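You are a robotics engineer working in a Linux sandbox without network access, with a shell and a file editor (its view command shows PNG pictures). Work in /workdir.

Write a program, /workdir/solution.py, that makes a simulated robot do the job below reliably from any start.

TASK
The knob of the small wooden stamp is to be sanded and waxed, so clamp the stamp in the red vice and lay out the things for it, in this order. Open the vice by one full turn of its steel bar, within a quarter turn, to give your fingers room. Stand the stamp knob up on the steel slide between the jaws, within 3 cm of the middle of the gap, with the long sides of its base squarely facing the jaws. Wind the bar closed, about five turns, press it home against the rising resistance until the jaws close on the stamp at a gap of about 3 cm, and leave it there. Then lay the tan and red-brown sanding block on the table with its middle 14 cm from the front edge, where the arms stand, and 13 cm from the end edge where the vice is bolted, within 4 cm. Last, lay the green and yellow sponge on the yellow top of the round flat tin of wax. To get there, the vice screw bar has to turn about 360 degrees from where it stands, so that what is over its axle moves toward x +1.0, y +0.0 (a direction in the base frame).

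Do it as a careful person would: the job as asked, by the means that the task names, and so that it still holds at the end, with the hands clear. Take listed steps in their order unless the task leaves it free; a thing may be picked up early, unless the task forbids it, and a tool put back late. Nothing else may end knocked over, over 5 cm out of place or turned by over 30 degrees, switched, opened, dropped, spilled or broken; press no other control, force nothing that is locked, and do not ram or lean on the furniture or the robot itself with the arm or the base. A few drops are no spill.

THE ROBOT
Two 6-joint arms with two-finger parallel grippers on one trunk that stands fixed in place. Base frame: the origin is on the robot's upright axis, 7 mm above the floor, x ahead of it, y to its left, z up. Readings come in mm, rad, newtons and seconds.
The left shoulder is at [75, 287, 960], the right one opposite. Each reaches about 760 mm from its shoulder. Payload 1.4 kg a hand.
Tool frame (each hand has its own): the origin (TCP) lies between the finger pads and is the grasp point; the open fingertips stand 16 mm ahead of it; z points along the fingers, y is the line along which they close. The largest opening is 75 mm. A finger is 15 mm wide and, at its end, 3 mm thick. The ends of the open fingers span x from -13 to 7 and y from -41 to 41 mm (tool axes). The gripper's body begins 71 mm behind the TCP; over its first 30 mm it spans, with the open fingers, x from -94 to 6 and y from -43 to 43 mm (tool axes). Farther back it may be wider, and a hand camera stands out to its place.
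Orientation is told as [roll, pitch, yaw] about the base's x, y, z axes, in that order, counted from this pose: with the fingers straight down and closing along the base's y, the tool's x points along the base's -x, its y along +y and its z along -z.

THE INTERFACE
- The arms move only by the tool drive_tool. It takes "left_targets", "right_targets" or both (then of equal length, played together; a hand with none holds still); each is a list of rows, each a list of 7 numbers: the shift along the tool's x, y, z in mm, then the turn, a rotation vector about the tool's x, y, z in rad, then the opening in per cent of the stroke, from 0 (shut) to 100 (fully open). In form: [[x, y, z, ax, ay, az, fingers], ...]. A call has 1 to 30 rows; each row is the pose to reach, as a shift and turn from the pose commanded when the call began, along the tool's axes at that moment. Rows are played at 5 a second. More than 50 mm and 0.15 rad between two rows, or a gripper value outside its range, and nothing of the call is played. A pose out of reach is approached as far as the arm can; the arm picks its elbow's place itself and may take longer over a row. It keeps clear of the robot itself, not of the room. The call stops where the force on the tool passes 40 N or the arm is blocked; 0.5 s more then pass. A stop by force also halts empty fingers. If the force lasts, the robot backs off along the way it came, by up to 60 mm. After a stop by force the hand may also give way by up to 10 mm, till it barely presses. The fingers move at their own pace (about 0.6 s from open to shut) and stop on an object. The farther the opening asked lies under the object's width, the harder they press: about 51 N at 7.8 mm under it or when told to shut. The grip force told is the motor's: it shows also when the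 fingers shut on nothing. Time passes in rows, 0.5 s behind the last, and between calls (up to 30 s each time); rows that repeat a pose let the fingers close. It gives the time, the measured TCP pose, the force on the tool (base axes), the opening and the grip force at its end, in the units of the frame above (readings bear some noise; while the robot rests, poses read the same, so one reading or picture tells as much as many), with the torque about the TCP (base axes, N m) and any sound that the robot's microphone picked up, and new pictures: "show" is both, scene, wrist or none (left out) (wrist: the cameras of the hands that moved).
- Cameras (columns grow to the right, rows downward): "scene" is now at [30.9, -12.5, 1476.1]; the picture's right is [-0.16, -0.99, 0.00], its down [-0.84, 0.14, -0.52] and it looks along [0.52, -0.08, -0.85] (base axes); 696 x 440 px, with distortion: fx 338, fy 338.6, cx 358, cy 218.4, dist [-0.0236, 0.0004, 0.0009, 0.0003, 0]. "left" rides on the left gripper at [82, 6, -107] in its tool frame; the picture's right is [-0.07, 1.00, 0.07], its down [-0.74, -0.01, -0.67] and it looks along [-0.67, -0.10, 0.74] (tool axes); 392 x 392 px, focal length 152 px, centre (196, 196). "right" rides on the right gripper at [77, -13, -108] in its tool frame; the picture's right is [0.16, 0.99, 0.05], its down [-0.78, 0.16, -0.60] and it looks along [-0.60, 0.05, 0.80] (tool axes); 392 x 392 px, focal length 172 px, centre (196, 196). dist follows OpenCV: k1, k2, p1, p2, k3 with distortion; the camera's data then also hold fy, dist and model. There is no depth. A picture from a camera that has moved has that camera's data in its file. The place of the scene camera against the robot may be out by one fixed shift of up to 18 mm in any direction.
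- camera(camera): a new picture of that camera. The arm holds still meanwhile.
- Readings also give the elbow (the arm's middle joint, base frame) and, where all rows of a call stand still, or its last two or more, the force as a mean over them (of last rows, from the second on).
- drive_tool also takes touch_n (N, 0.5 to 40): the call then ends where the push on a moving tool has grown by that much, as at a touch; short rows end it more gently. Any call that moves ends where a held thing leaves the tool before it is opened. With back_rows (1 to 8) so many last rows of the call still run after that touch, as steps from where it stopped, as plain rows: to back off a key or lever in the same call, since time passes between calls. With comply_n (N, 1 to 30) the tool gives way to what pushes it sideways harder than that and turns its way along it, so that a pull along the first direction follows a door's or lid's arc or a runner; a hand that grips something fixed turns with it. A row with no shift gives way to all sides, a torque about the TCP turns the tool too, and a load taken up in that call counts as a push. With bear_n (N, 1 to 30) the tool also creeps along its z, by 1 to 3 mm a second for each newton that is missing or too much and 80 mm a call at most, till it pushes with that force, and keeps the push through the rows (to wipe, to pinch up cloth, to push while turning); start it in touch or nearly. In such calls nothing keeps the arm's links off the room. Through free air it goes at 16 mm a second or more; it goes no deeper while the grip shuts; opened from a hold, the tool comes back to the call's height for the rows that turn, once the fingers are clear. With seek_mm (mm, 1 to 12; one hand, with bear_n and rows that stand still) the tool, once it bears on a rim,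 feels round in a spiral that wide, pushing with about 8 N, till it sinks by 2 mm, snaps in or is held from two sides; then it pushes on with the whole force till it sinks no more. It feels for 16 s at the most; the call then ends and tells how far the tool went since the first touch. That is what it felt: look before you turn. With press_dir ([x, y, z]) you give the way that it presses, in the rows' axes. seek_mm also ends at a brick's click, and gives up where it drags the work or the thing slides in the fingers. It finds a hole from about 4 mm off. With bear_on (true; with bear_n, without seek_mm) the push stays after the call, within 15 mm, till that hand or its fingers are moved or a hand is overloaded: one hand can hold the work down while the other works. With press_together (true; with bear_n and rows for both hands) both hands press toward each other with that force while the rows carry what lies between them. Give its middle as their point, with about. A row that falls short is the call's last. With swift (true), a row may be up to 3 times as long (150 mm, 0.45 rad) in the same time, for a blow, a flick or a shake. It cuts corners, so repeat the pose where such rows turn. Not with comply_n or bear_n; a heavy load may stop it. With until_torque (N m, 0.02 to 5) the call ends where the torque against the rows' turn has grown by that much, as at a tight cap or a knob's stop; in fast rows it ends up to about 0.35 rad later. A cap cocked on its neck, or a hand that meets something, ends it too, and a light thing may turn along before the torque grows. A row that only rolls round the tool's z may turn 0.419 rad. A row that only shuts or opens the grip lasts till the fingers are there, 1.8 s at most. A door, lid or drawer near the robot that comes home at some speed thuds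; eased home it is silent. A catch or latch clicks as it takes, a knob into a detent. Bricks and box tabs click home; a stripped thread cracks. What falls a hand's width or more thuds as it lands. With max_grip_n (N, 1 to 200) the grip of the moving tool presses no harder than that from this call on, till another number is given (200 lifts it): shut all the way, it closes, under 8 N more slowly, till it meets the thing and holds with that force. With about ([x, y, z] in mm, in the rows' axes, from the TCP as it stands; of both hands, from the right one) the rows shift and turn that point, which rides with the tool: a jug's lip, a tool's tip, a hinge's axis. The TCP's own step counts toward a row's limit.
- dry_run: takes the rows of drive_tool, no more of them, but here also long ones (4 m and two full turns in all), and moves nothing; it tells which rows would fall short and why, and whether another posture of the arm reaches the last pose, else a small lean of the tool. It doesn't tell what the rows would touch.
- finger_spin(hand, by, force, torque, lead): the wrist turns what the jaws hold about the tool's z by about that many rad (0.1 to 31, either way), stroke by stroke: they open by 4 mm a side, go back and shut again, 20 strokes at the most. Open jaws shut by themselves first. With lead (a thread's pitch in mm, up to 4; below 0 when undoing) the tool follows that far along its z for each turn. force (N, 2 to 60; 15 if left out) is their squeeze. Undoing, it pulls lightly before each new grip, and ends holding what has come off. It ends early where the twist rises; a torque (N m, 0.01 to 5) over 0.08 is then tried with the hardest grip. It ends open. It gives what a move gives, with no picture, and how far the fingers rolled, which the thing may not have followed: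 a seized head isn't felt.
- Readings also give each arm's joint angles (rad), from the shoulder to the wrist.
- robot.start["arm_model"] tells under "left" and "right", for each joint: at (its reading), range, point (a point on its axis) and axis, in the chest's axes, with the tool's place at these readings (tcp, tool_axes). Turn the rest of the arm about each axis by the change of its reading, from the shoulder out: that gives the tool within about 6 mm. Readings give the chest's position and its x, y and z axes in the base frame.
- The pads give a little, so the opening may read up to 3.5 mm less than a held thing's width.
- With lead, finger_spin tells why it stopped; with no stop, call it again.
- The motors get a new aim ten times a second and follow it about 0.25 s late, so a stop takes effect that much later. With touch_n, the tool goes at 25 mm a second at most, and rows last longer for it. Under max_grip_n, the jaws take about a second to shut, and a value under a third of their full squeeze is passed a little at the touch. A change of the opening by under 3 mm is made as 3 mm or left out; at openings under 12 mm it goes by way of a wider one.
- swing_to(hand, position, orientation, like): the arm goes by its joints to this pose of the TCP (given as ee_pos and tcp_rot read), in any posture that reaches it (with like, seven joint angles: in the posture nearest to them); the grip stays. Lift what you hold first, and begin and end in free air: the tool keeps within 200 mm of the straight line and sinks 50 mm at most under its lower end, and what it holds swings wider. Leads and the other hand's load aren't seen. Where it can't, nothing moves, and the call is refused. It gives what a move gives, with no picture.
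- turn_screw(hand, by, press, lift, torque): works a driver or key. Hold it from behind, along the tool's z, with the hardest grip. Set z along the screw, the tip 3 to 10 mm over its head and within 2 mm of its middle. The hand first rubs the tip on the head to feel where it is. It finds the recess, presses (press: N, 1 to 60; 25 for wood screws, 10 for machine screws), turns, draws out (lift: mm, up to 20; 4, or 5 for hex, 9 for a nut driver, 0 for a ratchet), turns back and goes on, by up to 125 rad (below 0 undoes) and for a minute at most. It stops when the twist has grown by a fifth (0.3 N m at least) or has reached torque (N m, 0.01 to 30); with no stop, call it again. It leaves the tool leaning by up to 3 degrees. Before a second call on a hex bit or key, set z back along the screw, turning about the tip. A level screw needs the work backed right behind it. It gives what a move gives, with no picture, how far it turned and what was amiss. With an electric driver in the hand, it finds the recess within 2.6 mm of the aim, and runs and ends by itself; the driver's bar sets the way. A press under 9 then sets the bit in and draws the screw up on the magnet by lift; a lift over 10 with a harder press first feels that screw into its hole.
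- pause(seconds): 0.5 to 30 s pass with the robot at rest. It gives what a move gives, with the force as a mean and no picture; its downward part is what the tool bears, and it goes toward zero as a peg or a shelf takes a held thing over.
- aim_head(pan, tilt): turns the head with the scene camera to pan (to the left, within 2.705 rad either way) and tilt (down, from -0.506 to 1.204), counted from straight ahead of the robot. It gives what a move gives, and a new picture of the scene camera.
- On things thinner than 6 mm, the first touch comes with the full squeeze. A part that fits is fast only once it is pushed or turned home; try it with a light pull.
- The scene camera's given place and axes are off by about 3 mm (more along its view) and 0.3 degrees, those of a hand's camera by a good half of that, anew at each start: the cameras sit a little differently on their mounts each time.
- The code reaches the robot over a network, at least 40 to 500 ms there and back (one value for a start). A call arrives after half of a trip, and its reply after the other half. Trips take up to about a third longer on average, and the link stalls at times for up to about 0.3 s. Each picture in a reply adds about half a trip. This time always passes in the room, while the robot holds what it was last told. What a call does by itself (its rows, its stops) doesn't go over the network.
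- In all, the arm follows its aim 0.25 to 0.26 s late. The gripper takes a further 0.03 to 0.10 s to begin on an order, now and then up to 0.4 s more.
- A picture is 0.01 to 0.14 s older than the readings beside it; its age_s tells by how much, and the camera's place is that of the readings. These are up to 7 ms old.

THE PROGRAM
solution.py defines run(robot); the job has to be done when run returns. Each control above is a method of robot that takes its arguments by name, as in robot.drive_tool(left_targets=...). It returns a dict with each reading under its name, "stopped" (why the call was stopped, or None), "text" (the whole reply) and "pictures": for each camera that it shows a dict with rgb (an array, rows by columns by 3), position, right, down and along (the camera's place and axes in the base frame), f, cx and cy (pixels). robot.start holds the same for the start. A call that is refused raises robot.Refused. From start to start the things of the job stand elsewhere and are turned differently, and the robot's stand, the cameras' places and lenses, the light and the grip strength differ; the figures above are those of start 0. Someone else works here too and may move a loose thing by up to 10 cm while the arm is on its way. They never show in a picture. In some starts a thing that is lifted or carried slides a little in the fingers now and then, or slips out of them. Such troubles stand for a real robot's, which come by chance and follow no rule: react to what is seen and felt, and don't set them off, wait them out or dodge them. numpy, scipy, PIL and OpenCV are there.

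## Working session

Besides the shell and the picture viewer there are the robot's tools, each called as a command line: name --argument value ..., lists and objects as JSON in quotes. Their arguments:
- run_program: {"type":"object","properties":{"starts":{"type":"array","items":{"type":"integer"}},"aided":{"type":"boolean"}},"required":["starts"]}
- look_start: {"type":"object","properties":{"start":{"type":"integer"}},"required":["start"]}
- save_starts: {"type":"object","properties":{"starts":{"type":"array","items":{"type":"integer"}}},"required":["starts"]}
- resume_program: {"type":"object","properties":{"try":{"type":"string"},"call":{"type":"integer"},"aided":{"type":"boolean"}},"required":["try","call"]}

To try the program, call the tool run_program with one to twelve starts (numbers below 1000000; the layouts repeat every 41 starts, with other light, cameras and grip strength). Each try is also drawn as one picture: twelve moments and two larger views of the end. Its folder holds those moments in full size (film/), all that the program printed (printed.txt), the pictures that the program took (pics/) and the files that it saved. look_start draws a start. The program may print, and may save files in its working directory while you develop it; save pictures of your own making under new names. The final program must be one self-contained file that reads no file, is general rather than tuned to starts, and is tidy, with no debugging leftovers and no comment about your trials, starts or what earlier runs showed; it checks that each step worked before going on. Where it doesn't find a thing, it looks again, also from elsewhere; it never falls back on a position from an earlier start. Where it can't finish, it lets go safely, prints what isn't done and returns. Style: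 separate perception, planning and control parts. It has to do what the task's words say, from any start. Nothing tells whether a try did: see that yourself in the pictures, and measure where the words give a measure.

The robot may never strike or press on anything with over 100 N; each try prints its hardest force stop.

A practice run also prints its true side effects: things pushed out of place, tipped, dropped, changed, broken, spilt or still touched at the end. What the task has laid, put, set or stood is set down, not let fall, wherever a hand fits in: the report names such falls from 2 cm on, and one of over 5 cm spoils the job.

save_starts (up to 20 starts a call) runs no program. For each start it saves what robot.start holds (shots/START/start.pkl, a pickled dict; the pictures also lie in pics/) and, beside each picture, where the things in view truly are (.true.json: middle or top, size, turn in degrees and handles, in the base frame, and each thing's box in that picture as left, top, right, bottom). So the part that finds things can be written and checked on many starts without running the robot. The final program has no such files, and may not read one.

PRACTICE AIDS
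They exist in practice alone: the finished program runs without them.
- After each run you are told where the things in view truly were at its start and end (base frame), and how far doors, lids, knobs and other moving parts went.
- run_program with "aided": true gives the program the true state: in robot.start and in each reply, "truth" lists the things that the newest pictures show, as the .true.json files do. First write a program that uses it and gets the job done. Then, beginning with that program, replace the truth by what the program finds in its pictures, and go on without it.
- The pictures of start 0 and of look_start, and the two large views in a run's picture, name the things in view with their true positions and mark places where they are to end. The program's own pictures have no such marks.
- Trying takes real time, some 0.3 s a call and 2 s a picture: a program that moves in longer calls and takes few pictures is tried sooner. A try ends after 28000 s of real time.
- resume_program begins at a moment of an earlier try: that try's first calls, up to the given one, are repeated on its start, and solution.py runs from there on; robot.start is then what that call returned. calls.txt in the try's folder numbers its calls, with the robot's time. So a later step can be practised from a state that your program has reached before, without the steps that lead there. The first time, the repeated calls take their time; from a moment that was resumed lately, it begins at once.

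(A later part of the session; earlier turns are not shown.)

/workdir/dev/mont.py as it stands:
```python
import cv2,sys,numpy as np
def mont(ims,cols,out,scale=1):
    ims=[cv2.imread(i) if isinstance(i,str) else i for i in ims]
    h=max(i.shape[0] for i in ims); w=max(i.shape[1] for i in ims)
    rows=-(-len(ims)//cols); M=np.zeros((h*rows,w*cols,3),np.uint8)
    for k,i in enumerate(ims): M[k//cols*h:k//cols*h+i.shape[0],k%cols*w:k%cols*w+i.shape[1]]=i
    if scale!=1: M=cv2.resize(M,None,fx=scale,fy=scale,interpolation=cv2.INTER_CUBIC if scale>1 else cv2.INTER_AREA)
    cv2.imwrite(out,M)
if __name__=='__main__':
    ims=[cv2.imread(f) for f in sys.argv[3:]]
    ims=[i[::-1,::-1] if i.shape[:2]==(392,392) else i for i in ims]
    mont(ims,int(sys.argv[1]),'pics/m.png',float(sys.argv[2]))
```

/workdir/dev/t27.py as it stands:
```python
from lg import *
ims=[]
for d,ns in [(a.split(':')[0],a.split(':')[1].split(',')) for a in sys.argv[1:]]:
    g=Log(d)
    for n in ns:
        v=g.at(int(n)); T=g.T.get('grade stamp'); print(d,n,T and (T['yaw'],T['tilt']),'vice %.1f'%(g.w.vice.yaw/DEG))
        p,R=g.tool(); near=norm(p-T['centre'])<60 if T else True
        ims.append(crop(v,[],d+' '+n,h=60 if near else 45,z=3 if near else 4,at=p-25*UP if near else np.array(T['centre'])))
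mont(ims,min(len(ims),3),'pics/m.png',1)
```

```bash
cd /workdir && for s in 21 16; do echo == $s; grep -B1 "^   S" runs/021_start$s/trace.txt | paste - - | sed -E 's/<[a-z_<]*//; s/dq \[[^]]*\]//' | cut -c1-190; done; python3 dev/t27.py 021_start4:134,137 021_start37:138,141 021_start20:141 021_start16:141
```

```text
== 21
#123 r nudge [-18.7 -29.7 200. ] aim [ 3.6 -1.5 -5.6]  w 29.4 F [ 1.9 -0.4 -1.2] sp 10	   S [-24.3 -25.7 174.1] foot 73 y-0 t9
#124 r nudge [-10.1 -27.  182.7] aim [ 2.1 -1.5 -4.9]  w 29.4 F [ 2.9 -0.3 -0.9] sp 10	   S [-15.4 -22.5 157.8] foot 55 y-0 t9
#125 r nudge [ -5.5 -25.9 163.5] aim [ 1.3 -2.3 -2. ]  w 29.4 F [ 1.3 -0.2 -0.5] sp 16	   S [-11.5 -21.8 138.6] foot 35 y-0 t9
#126 r nudge [ -2.  -28.3 143.4] aim [ 2.3 -0.6 -4.4]  w 29.4 F [ 1.8 -0.3 -0.9] sp 17	   S [ -7.8 -24.  119.4] foot 15 y-0 t9
#127 r trim [ -1.3 -27.2 144.7] aim [ 2.9  0.2 -0. ]  w 29.4 F [ 1.  -0.4 -0.3] sp 17	   S [ -6.9 -24.1 120.4] foot 16 y-0 t9
#128 r nudge [ -1.  -33.  134.9] aim [ 3.4 -1.8 20.1]  w 29.4 F [-1.7  0.1  2.3] sp 22	   S [ -6.2 -28.  109.9] foot 4 y-0 t9
#129 r trim [ -0.7 -35.1 138. ] aim [ 3.5 -1.8 19.1]  w 29.4 F [-2.1  0.1  2.1] sp 22	   S [ -6.3 -29.9 113.7] foot 9 y-0 t9
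#130 r set_down [  1.9 -35.4 138.4] aim [ 1.  -1.5 12. ]  w 29.4 F [-1.6 -0.   1.6] sp 23	   S [ -3.5 -30.1 114.7] foot 9 y-0 t9
#131 r set_down [  2.  -35.3 136.9] aim [ 1.  -1.5  9.5]  w 29.4 F [-0.9 -0.1  1.2] sp 24	   S [ -3.5 -30.1 112.7] foot 7 y-0 t9
#132 r set_down [  2.  -35.3 133.3] aim [ 1.1 -1.4  9.1]  w 29.4 F [-0.9 -0.1  1.2] sp 25	   S [ -3.5 -30.1 108.9] foot 4 y-0 t9
#133 r set_down [  1.9 -35.4 129.8] aim [ 1.4 -1.3  8.6]  w 29.4 F [-0.7 -0.1  1.1] sp 26	   S [ -3.5 -30.1 106. ] foot -0 y-0 t9
#134 r set_down [  3. -35. 130.] aim [ 0.4 -1.6  4.3]  w 29.4 F [ 0.  -0.2  0.6] sp 26	   S [ -1.6 -30.2 107. ] foot 1 y-0 t9
#135 r set_down [  4.  -34.8 131.9] aim [ 1.1 -1.9  9.9]  w 29.4 F [-1.4 -0.   1.2] sp 26	   S [ -0.6 -30.3 107.9] foot 2 y-0 t9
#136 r grip [  2.9 -36.3 130.9] aim [ 2.2 -0.4 10.9]  w 41.6 F [-0.8  0.3  1.1] sp 26	   S [  0.9 -36.1 103.2] foot 1 y1 t0
#137 r nudge [  5.6 -37.2 144. ] aim [ 0.5  0.8 -2.6]  w 41.6 F [-0.3 -0.  -0.4] sp 21	   S [  0.9 -36.1 103.2] foot 1 y1 t0
#138 r nudge [  3.4 -36.4 162.4] aim [ 1.1  1.2 -1.4]  w 41.6 F [-0.6 -0.1 -0.3] sp 16	   S [  0.9 -36.1 103.2] foot 1 y1 t0
#139 r nudge [  4.2 -36.  187. ] aim [-0.5  0.8 -7.6]  w 41.6 F [ 0.5 -0.2 -0.8] sp 9	   S [  0.9 -36.1 103.2] foot 1 y1 t0
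== 16
#122 r nudge [-10.9 -29.2 189.9] aim [ 0.7  0.4 -4.8]  w 29.9 F [ 1.4  0.3 -0.8] sp 17	   S [ -5.1 -17.9 157.5] foot 57 y2 t12
#123 r nudge [-12.8 -29.6 177.9] aim [ 1.4  0.8 -3.2]  w 29.9 F [ 0.8  0.4 -0.7] sp 16	   S [ -7.9 -18.8 146.2] foot 45 y2 t11
#124 r nudge [-13.4 -28.2 164.6] aim [ 1.5 -0.1 -0.8]  w 29.9 F [ 0.4  0.2 -0.3] sp 13	   S [ -9.8 -18.8 133. ] foot 32 y2 t10
#125 r nudge [-14.  -29.  153.1] aim [ 0.7 -0.5 -5.1]  w 29.9 F [ 0.7  0.3 -0.9] sp 12	   S [-10.8 -18.8 122.6] foot 22 y2 t9
#126 r nudge [-15.5 -42.5 137.5] aim [ 1.2 -0.3 14.9]  w 29.9 F [-0.9 -0.   2.3] sp 16	   S [-11.9 -31.  107.5] foot 7 y2 t8
#127 r trim [-14.3 -42.5 139.5] aim [ 0.9 -0.1 16.2]  w 29.9 F [-1.6 -0.5  2.5] sp 17	   S [-10.  -31.  109.4] foot 8 y2 t8
#128 r trim [-14.8 -41.9 142.6] aim [ 1.1 -0.4 14.5]  w 29.9 F [-1.6 -0.5  2.2] sp 17	   S [-10.  -31.  112.2] foot 11 y2 t9
#129 r trim [-15.2 -42.  142.1] aim [ 1.5 -0.7 13.6]  w 29.9 F [-1.4 -0.5  2. ] sp 17	   S [-10.9 -31.  112.2] foot 11 y2 t9
#130 r set_down [-15.2 -42.4 136.1] aim [ 2.  -0.6 12.5]  w 29.9 F [-1.6 -0.4  1.9] sp 21	   S [-10.  -32.  106.5] foot 5 y2 t9
#131 r set_down [-14.8 -43.  131.2] aim [ 1.7  0.  13.4]  w 29.9 F [-1.8 -0.4  2.1] sp 23	   S [ -9.  -32.  101.8] foot -0 y2 t9
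#132 r set_down [-13.8 -43.8 130.3] aim [ 0.7  0.9 10.3]  w 29.9 F [-0.9 -0.3  1.6] sp 23	   S [ -8.1 -32.  102.8] foot -0 y2 t9
#133 r set_down [-13.9 -42.9 130.3] aim [ 0.9 -0.1  6.3]  w 29.9 F [-0.4 -0.1  0.9] sp 24	   S [ -8.1 -32.  102.8] foot -0 y2 t9
#134 r set_down [-14.4 -42.6 130.6] aim [ 1.7 -0.6  9.7]  w 29.9 F [-0.7 -0.4  1.4] sp 24	   S [ -8.1 -32.  102.8] foot -0 y2 t9
#135 r grip [-15.9 -39.4 129.9] aim [ 3.3 -3.9 10.4]  w 41.9 F [-0.4 -0.8  1.3] sp 24	   S [ -6.2 -30.1 101.8] foot 1 y1 t11
#136 r nudge [ -9.9 -41.  147.1] aim [-0.4 -1.9 -7.2]  w 41.9 F [ 0.5 -0.1 -1. ] sp 17	   S [ -5.3 -35.8  99.9] foot 1 y1 t2
#137 r nudge [-15.  -40.4 157.5] aim [ 1.  -0.5 -1.6]  w 41.9 F [-0.8 -0.1 -0.3] sp 11	   S [ -6.3 -36.8  99.9] foot 1 y0 t1
#138 r nudge [-16.1 -39.2 177.3] aim [ 0.5 -0.8  0.7]  w 41.9 F [-1.8 -0.1  0.1] sp 5	   S [ -6.3 -36.8  99.9] foot 1 y0 t1
021_start4 134 (135.0, 0) vice -45.5
021_start4 137 (135.0, 0) vice -45.5
021_start37 138 (-49.0, 1) vice -50.1
021_start37 141 (-49.0, 1) vice -50.1
021_start20 141 (137.0, 0) vice -43.7
021_start16 141 (-180.0, 1) vice 0.8
```

View /workdir/pics/m.png

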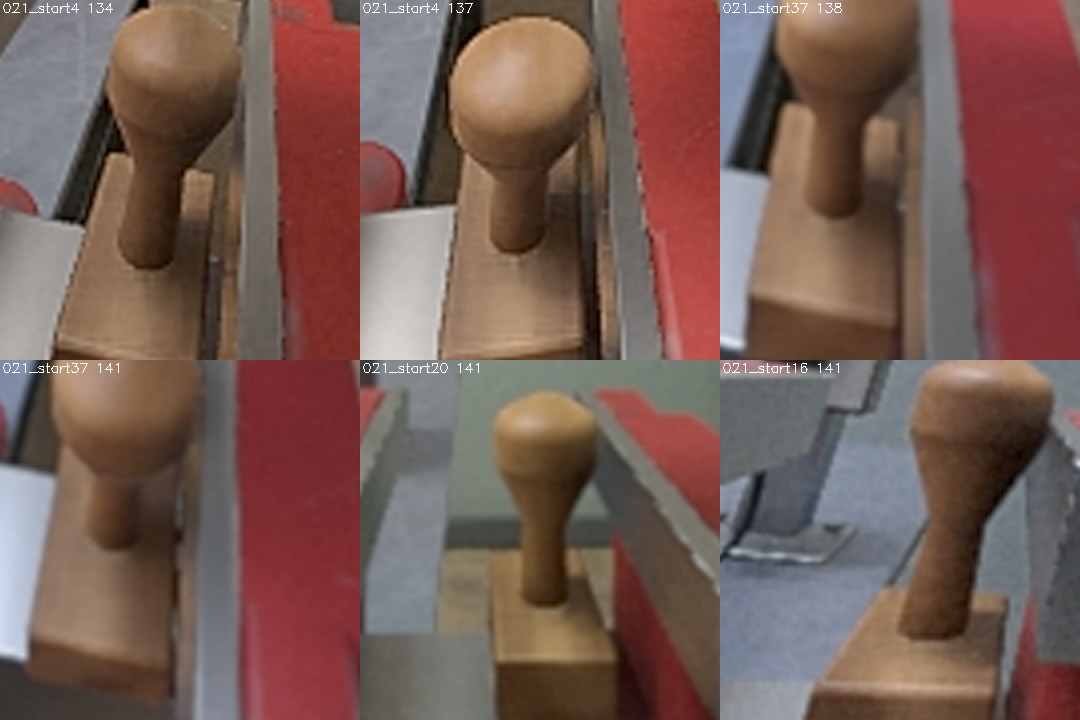

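```bash
cd /workdir && python3 dev/lg.py 0.8 020_start19 523 539 020_start28 538 552 020_start21 564 579 016_start11 9999 016_start39 9999
```

```text
(no output)
```

View /workdir/pics/m.png

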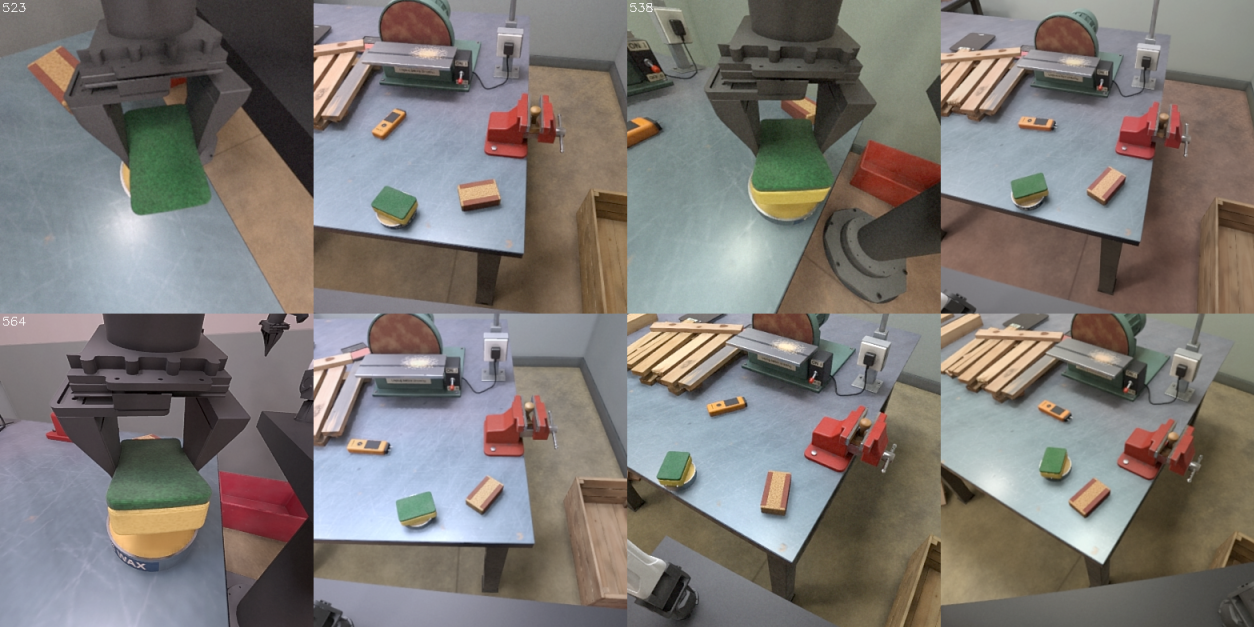

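```bash
cd /workdir && cat dev/src/30_vision.py; cat dev/t16.py; cat dev/t20.py
```

```text
# ======================================================================================
# Perception: cameras and the fitting of shapes to coloured outlines
# ======================================================================================

class View:
    """A picture, its camera's pose and lens, and the robot's parts that may block it."""

    def __init__(self, picture):
        self.rgb = np.asarray(picture["rgb"]).astype(np.float32)
        self.p = np.array(picture["position"], float)
        u, _, vt = np.linalg.svd(np.array([picture[k] for k in ("right", "down", "along")]).T)
        self.R = u @ vt
        self.f = np.array([picture["f"], picture.get("fy", picture["f"])], float)
        self.centre = np.array([picture["cx"], picture["cy"]], float) - 0.5
        self.dist = np.array(picture.get("dist", np.zeros(5)), float)
        self.size = np.array(self.rgb.shape[1::-1])
        self.smooth = cv2.GaussianBlur(self.rgb, (0, 0), 0.7)
        self.blockers = []
        self.scores = {}
        self.hue = self.chroma = self.light = None

    def balance(self, neutral):
        """Tell each pixel's hue (degrees), chroma and lightness against a neutral colour."""
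        r, g, b = np.moveaxis(np.log((self.smooth + 0.05 * neutral) / (1.05 * neutral)), -1, 0)
        self.hue, self.chroma, self.light = np.arctan2(g - b, r - g) / DEG, np.hypot(g - b, r - g), g

    def distort(self, xy):
        if not self.dist.any():
            return xy
        k1, k2, p1, p2, k3 = self.dist
        x, y = xy[..., 0], xy[..., 1]
        r2 = np.minimum(x * x + y * y, 4.0)
        k = 1 + r2 * (k1 + r2 * (k2 + r2 * k3))
        return np.stack([x * k + 2 * p1 * x * y + p2 * (r2 + 2 * x * x),
                         y * k + p1 * (r2 + 2 * y * y) + 2 * p2 * x * y], -1)

    def project(self, points):
        c = (np.asarray(points, float) - self.p) @ self.R
        return self.distort(c[..., :2] / np.maximum(c[..., 2:], 5.0)) * self.f + self.centre

    def rays(self, pixels):
        target = (np.asarray(pixels, float) - self.centre) / self.f
        xy = target.copy()
        for _ in range(5):
            xy += target - self.distort(xy)
        d = np.concatenate([xy, np.ones_like(xy[..., :1])], -1) @ self.R.T
        return d / norm(d, axis=-1, keepdims=True)

    def at_height(self, pixels, z):
        d = self.rays(pixels)
        return self.p + d * (z - self.p[2]) / np.minimum(d[..., 2:], -1e-3)

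    def frames(self, points, border=5):
        px = self.project(points)
        ahead = (points - self.p) @ self.R[:, 2] > 10
        return ahead & (px > border).all(-1) & (px < self.size - 1 - border).all(-1)

    def score(self, colour):
        """How well each pixel matches a colour, from 0 to 1."""
        if colour not in self.scores:
            self.scores[colour] = colour(self).astype(np.float32)
        return self.scores[colour]

    def sees(self, points, blockers=()):
        """Which of a grid of points lie in the picture and behind nothing."""
        cover = silhouette(self, [*self.blockers, *blockers])
        return self.frames(points) & (sample(cover, self.project(points)) == 0)


def ramp(x, low, high):
    return np.clip((x - low) / (high - low), 0, 1)


def sample(image, pixels):
    px = np.asarray(pixels, np.float32)
    return cv2.remap(image, px[..., 0], px[..., 1], cv2.INTER_LINEAR,
                     borderMode=cv2.BORDER_REPLICATE)


def first_hit(origin, rays, parts):
    """For each ray, the index of the convex part that it meets first, or -1."""
    nearest, which = np.full(len(rays), np.inf), np.full(len(rays), -1)
    for i, part in enumerate(parts):
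        planes = np.unique(np.round(ConvexHull(part).equations, 7), axis=0)
        slope, height = rays @ planes[:, :3].T, planes[:, :3] @ origin + planes[:, 3]
        t = -height / np.where(np.abs(slope) < 1e-12, 1e-12, slope)
        enter = np.where(slope < 0, t, 0).max(1)
        leave = np.where(slope >= 0, t, np.inf).min(1)
        hit = (enter < leave) & (enter < nearest)
        nearest[hit], which[hit] = enter[hit], i
    return which


def silhouette(view, parts):
    mask = np.zeros(view.rgb.shape[:2], np.uint8)
    for part in parts:
        if ((part - view.p) @ view.R[:, 2]).max() > 5:
            px = np.clip(view.project(part), -2000, 2000) * 8
            cv2.fillConvexPoly(mask, cv2.convexHull(px.astype(np.int32)), 1, shift=3)
    return mask


def grown(mask, by):
    return cv2.dilate(mask, cv2.getStructuringElement(cv2.MORPH_ELLIPSE, (2 * by + 1,) * 2))


def outline(view, parts, coloured, blockers):
    """Points where the first `coloured` parts border on anything else in a view.

    Returns them as weights on the parts' corners, with their outward picture normals.
    """
    corners = np.vstack(parts)
    px = view.project(corners)
    weights, normals, start = [], [], 0
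    for part in parts:
        own = px[start:start + len(part)].astype(np.float32)
        hull = start + cv2.convexHull(own, returnPoints=False).ravel()
        start += len(part)
        for a, b in zip(hull, np.roll(hull, -1)):
            dx, dy = px[b] - px[a]
            length = math.hypot(dx, dy)
            n = min(int(length / 2.5 + 0.7), 50)
            for t in (np.arange(n) + 0.5) / max(n, 1):
                weights.append(np.zeros(len(corners)))
                weights[-1][[a, b]] = 1 - t, t
                normals.append([dy / length, -dx / length])
    weights, normals = np.reshape(weights, (-1, len(corners))), np.reshape(normals, (-1, 2))
    points = weights @ corners
    probes = view.project(points) + np.array([-1.5, -0.05, 0.05, 1.5])[:, None, None] * normals
    hits = first_hit(view.p, view.rays(probes.reshape(-1, 2)), [*parts, *blockers])
    deep, inner, outer, beyond = ((hits >= 0) & (hits < coloured)).reshape(4, -1)
    keep = (deep == inner) & (outer == beyond) & (inner != outer) & view.frames(points)
    return weights[keep], (normals * np.where(inner, 1, -1)[:, None])[keep]


def find_edges(view, colour, pixels, normals, reach):
    """Where the colour ends along each normal, and whether it does so clearly."""
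    steps = np.arange(-reach - 2, reach + 2.01, 0.5)
    line = sample(view.score(colour), pixels[:, None] + steps[:, None] * normals[:, None])
    total = np.cumsum(np.pad(line, ((0, 0), (1, 0))), 1)
    i = np.arange(4, len(steps) - 4)
    fall = (total[:, i] - total[:, i - 4] - total[:, i + 5] + total[:, i + 1]) / 4
    best = np.argmax(fall * (1 - 0.4 * (steps[i] / reach) ** 2), 1)
    at = steps[i][best]
    for _ in range(2):
        across = (at[:, None] + np.linspace(-2, 2, 21))[..., None] * normals[:, None]
        rgb = sample(view.rgb, pixels[:, None] + across)
        rgb -= rgb[:, -3:].mean(1, keepdims=True)
        step = rgb[:, :3].mean(1, keepdims=True)
        inside = np.clip((rgb * step).sum(2) / ((step * step).sum(2) + 1e-6), 0, 1)
        at = at + np.clip((inside.mean(1) - 0.5) * 4.2, -0.8, 0.8)
    return pixels + at[:, None] * normals, fall[np.arange(len(best)), best] > 0.3


@dataclass
class Fit:
    x: np.ndarray
    covariance: np.ndarray = None
    matched: int = 0        # outline points that lie on an edge of the colour
    quality: float = 0.0    # their share of the visible outline


def fit_shape(view, shape, coloured, colour, start, spread, reaches, blockers=(), bleed=1e-3):
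    """Adjust the parameters of `shape(x)` until its outline follows the colour's edges.

    `spread` tells how far each may be from its start, and `bleed` by how many pixels
    the colour may reach over the outline all round.
    """
    start, spread = np.r_[start, 0.0], np.r_[spread, bleed]
    x = start
    for reach in reaches:
        parts = shape(x[:-1])
        weights, normals = outline(view, parts, coloured, [*view.blockers, *blockers])
        if len(weights) < 8:
            return Fit(x[:-1])
        pixels = view.project(weights @ np.vstack(parts))
        edges, clear = find_edges(view, colour, pixels, normals, reach)

        def misfit(y):
            off = view.project(weights @ np.vstack(shape(y[:-1]))) - edges
            return (off * normals).sum(1)[clear] + y[-1]

        for _ in range(4):
            off = misfit(x)
            J = np.stack([(misfit(x + d) - off) * 1e3 for d in np.diag(spread) * 1e-3], 1)
            trust = 1 / (1 + (off / (reach / 3)) ** 2)
            normal = J.T * trust @ J + np.eye(len(x))
            x = x - spread * np.linalg.solve(normal, J.T @ (trust * off) + (x - start) / spread)
    matched = int((np.abs(misfit(x)) < 1.0).sum())
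    covariance = np.linalg.inv(normal) * np.outer(spread, spread)
    return Fit(x[:-1], covariance[:-1, :-1], matched, matched / len(weights))


def best_shift(view, parts, colour, reach):
    """The picture shift that best lays the parts over the colour, and the overlap's worth."""
    mask = silhouette(view, parts)
    x, y, w, h = cv2.boundingRect(mask)
    if w == 0:
        return np.zeros(2), 0.0
    gain = (view.score(colour) - 0.4) * (1 - silhouette(view, view.blockers))
    window = np.pad(gain, reach)[y:y + h + 2 * reach, x:x + w + 2 * reach]
    worth = cv2.matchTemplate(window, mask[y:y + h, x:x + w].astype(np.float32), cv2.TM_CCORR)
    _, best, _, place = cv2.minMaxLoc(worth)
    return np.array(place, float) - reach, best
from t13 import *
import pickle,sys
from mont import mont
np.set_printoptions(suppress=True,precision=0,linewidth=200)
def crop(v,t,txt,h=32,z=3):
    x,y=v.project(t.middle).round().astype(int); im=cv2.warpAffine(v.rgb[...,::-1].astype(np.uint8),np.float32([[z,0,z*(h-x)],[0,z,z*(h-y)]]),(int(2*h*z),)*2,flags=cv2.INTER_CUBIC)
    im=(255*(im/255)**.75).astype(np.uint8)
    for P in t.parts(): cv2.polylines(im,[cv2.convexHull(((v.project(P)-[x-h,y-h])*z*8).astype(np.int32))],True,(255,255,0),1,cv2.LINE_AA,3)
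    cv2.putText(im,txt,(2,12),0,.45,(255,255,255)); return im
if __name__=='__main__':
 ims=[]
 for s in list(range(44)):
    r=pickle.load(open(f'shots/{s}/start.pkl','rb')); vice,th=world(s)
    dz=truth(s)['vice screw bar']['centre'][2]-truth(s%41)['vice screw bar']['centre'][2]
    cal=Calibration({k:Kinematics(k) for k in('left','right')}); v=cal.view('scene',r); v.p[2]-=dz; vice.gap=56.7
    g=sight_vice(v,vice)
    if g: piv=vice.world([0,0,60]); v.p=piv-v.R@unit(g.place)*norm(piv-v.p)
    v.balance(table_colour(v,vice)[0]); c=find_table_corner(v,vice); o=[]
    zone=silhouette(v,[vice.world(box((-375,200),(-8,620),(0,30)))]); bl=vice.parts(); t0=time.time()
    floor=(1-silhouette(v,[vice.world(box((-375,400),(-5,900),(0,1)))]))*(v.light<-.3)
    for K in (Tin,Sponge,Block,Stamp):
        unk=silhouette(v,v.blockers+bl)|floor
        f=search(v,K(np.zeros(3),np.eye(3),np.array(K.NOMINAL)*vice.scale),vice.table_z,zone,bl,unk)
        t=th.get(K); vis=0
        if t: m=silhouette(v,t.parts()); vis=1-silhouette(v,v.blockers)[m>0].mean() if m.any() else 0
        if f: bl=bl+f.parts()
        if f and t:
            e=norm((f.middle-t.middle)[:2]); a=wrap(f.yaw-t.yaw,np.pi)/DEG*(K!=Tin)
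            if e>6 or abs(a)>6 or f.worth<.78: o.append('%s v%.1f w%.2f e%.0f a%.0f'%(K.NAME[:2],vis,f.worth,e,a)+(' %s'%(f.size-t.size) if K==Block else '')+(' TILT' if f.tilt>.1 else ''))
            if e>7 or abs(a)>6 or f.tilt>.1: ims.append(crop(v,f,'%d %s'%(s,K.NAME)))
        elif f or vis>.5: o.append('%s v%.1f %s'%(K.NAME[:2],vis,'FALSE %.2f'%f.worth if f else 'MISS')); ims.append(crop(v,f or t,'%d %s'%(s,o[-1])))
    if o: print(s,' | '.join(o))
 print(time.time()-t0); mont(ims,9,'pics/m.png')
from t13 import *
import sys
np.set_printoptions(precision=0)
def work_of(s):
    vice,th=world(s); w=Workplace(vice,np.array([-372.,-8]),th); return w
arms=[Kinematics('left'),Kinematics('right')]
def solve(w,K,goals):
    th=w.things[K]; sp=obstacles(w,K); o=''; t0=time.time()
    for i in range(4):
        G=goals(th,sp); t=plan_transfer(arms,th,G,sp)
        if t: o+='%s%.1f'%(t.arm.side[0].upper(),t.cost); w.things[K]=t.goal; break
        if plan_picks(arms,th,sp):
            t=plan_staging(arms,th,G,w,sp)
            if not t: o+='NOSTAGE'; break
            o+='stage(%s) '%t.arm.side[0]; th=t.goal
        else:
            d=plan_drag(arms,th,w,sp)
            if not d: o+='NODRAG'; break
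            o+='drag(%s %.0f %.0f) '%(d[0].side[0],norm(d[2].p-th.p),wrap(d[2].yaw-th.yaw)/DEG); th=d[2]
    dt=time.time()-t0
    return o+(' %.0fs'%dt if dt>2 else '')
if __name__=='__main__':
  rng=np.random.default_rng(int(sys.argv[1]))
  for s in range(41):
    w=work_of(s); o=[]
    if Tin not in w.things: continue
    for K,g in ((Stamp,lambda t,sp:stamp_goals(t,w)),(Block,lambda t,sp:goals_around(t,w.spot(140,130),(12,24),sp)),(Sponge,lambda t,sp:goals_around(t,w.things[Tin].world([0,0,24]),(),sp))):
        if int(sys.argv[1]):
            for k in range(100):
                t=w.things[K]; R=rot(UP*rng.uniform(-.5,.5))@t.R
                if K is Stamp and len(sys.argv)>2: R=rot(UP*rng.uniform(-3.2,3.2))@K.TOPPLED[rng.integers(2)]
                t=t.resting(t.p+level(rng.uniform(0,7))*rng.uniform(50,100),R)
                if room_for(t,obstacles(w,K))>10 and w.edge_distance(t.p)>40: w.things[K]=t; break
        o.append(solve(w,K,g))
    print(s,' | '.join(o))
```

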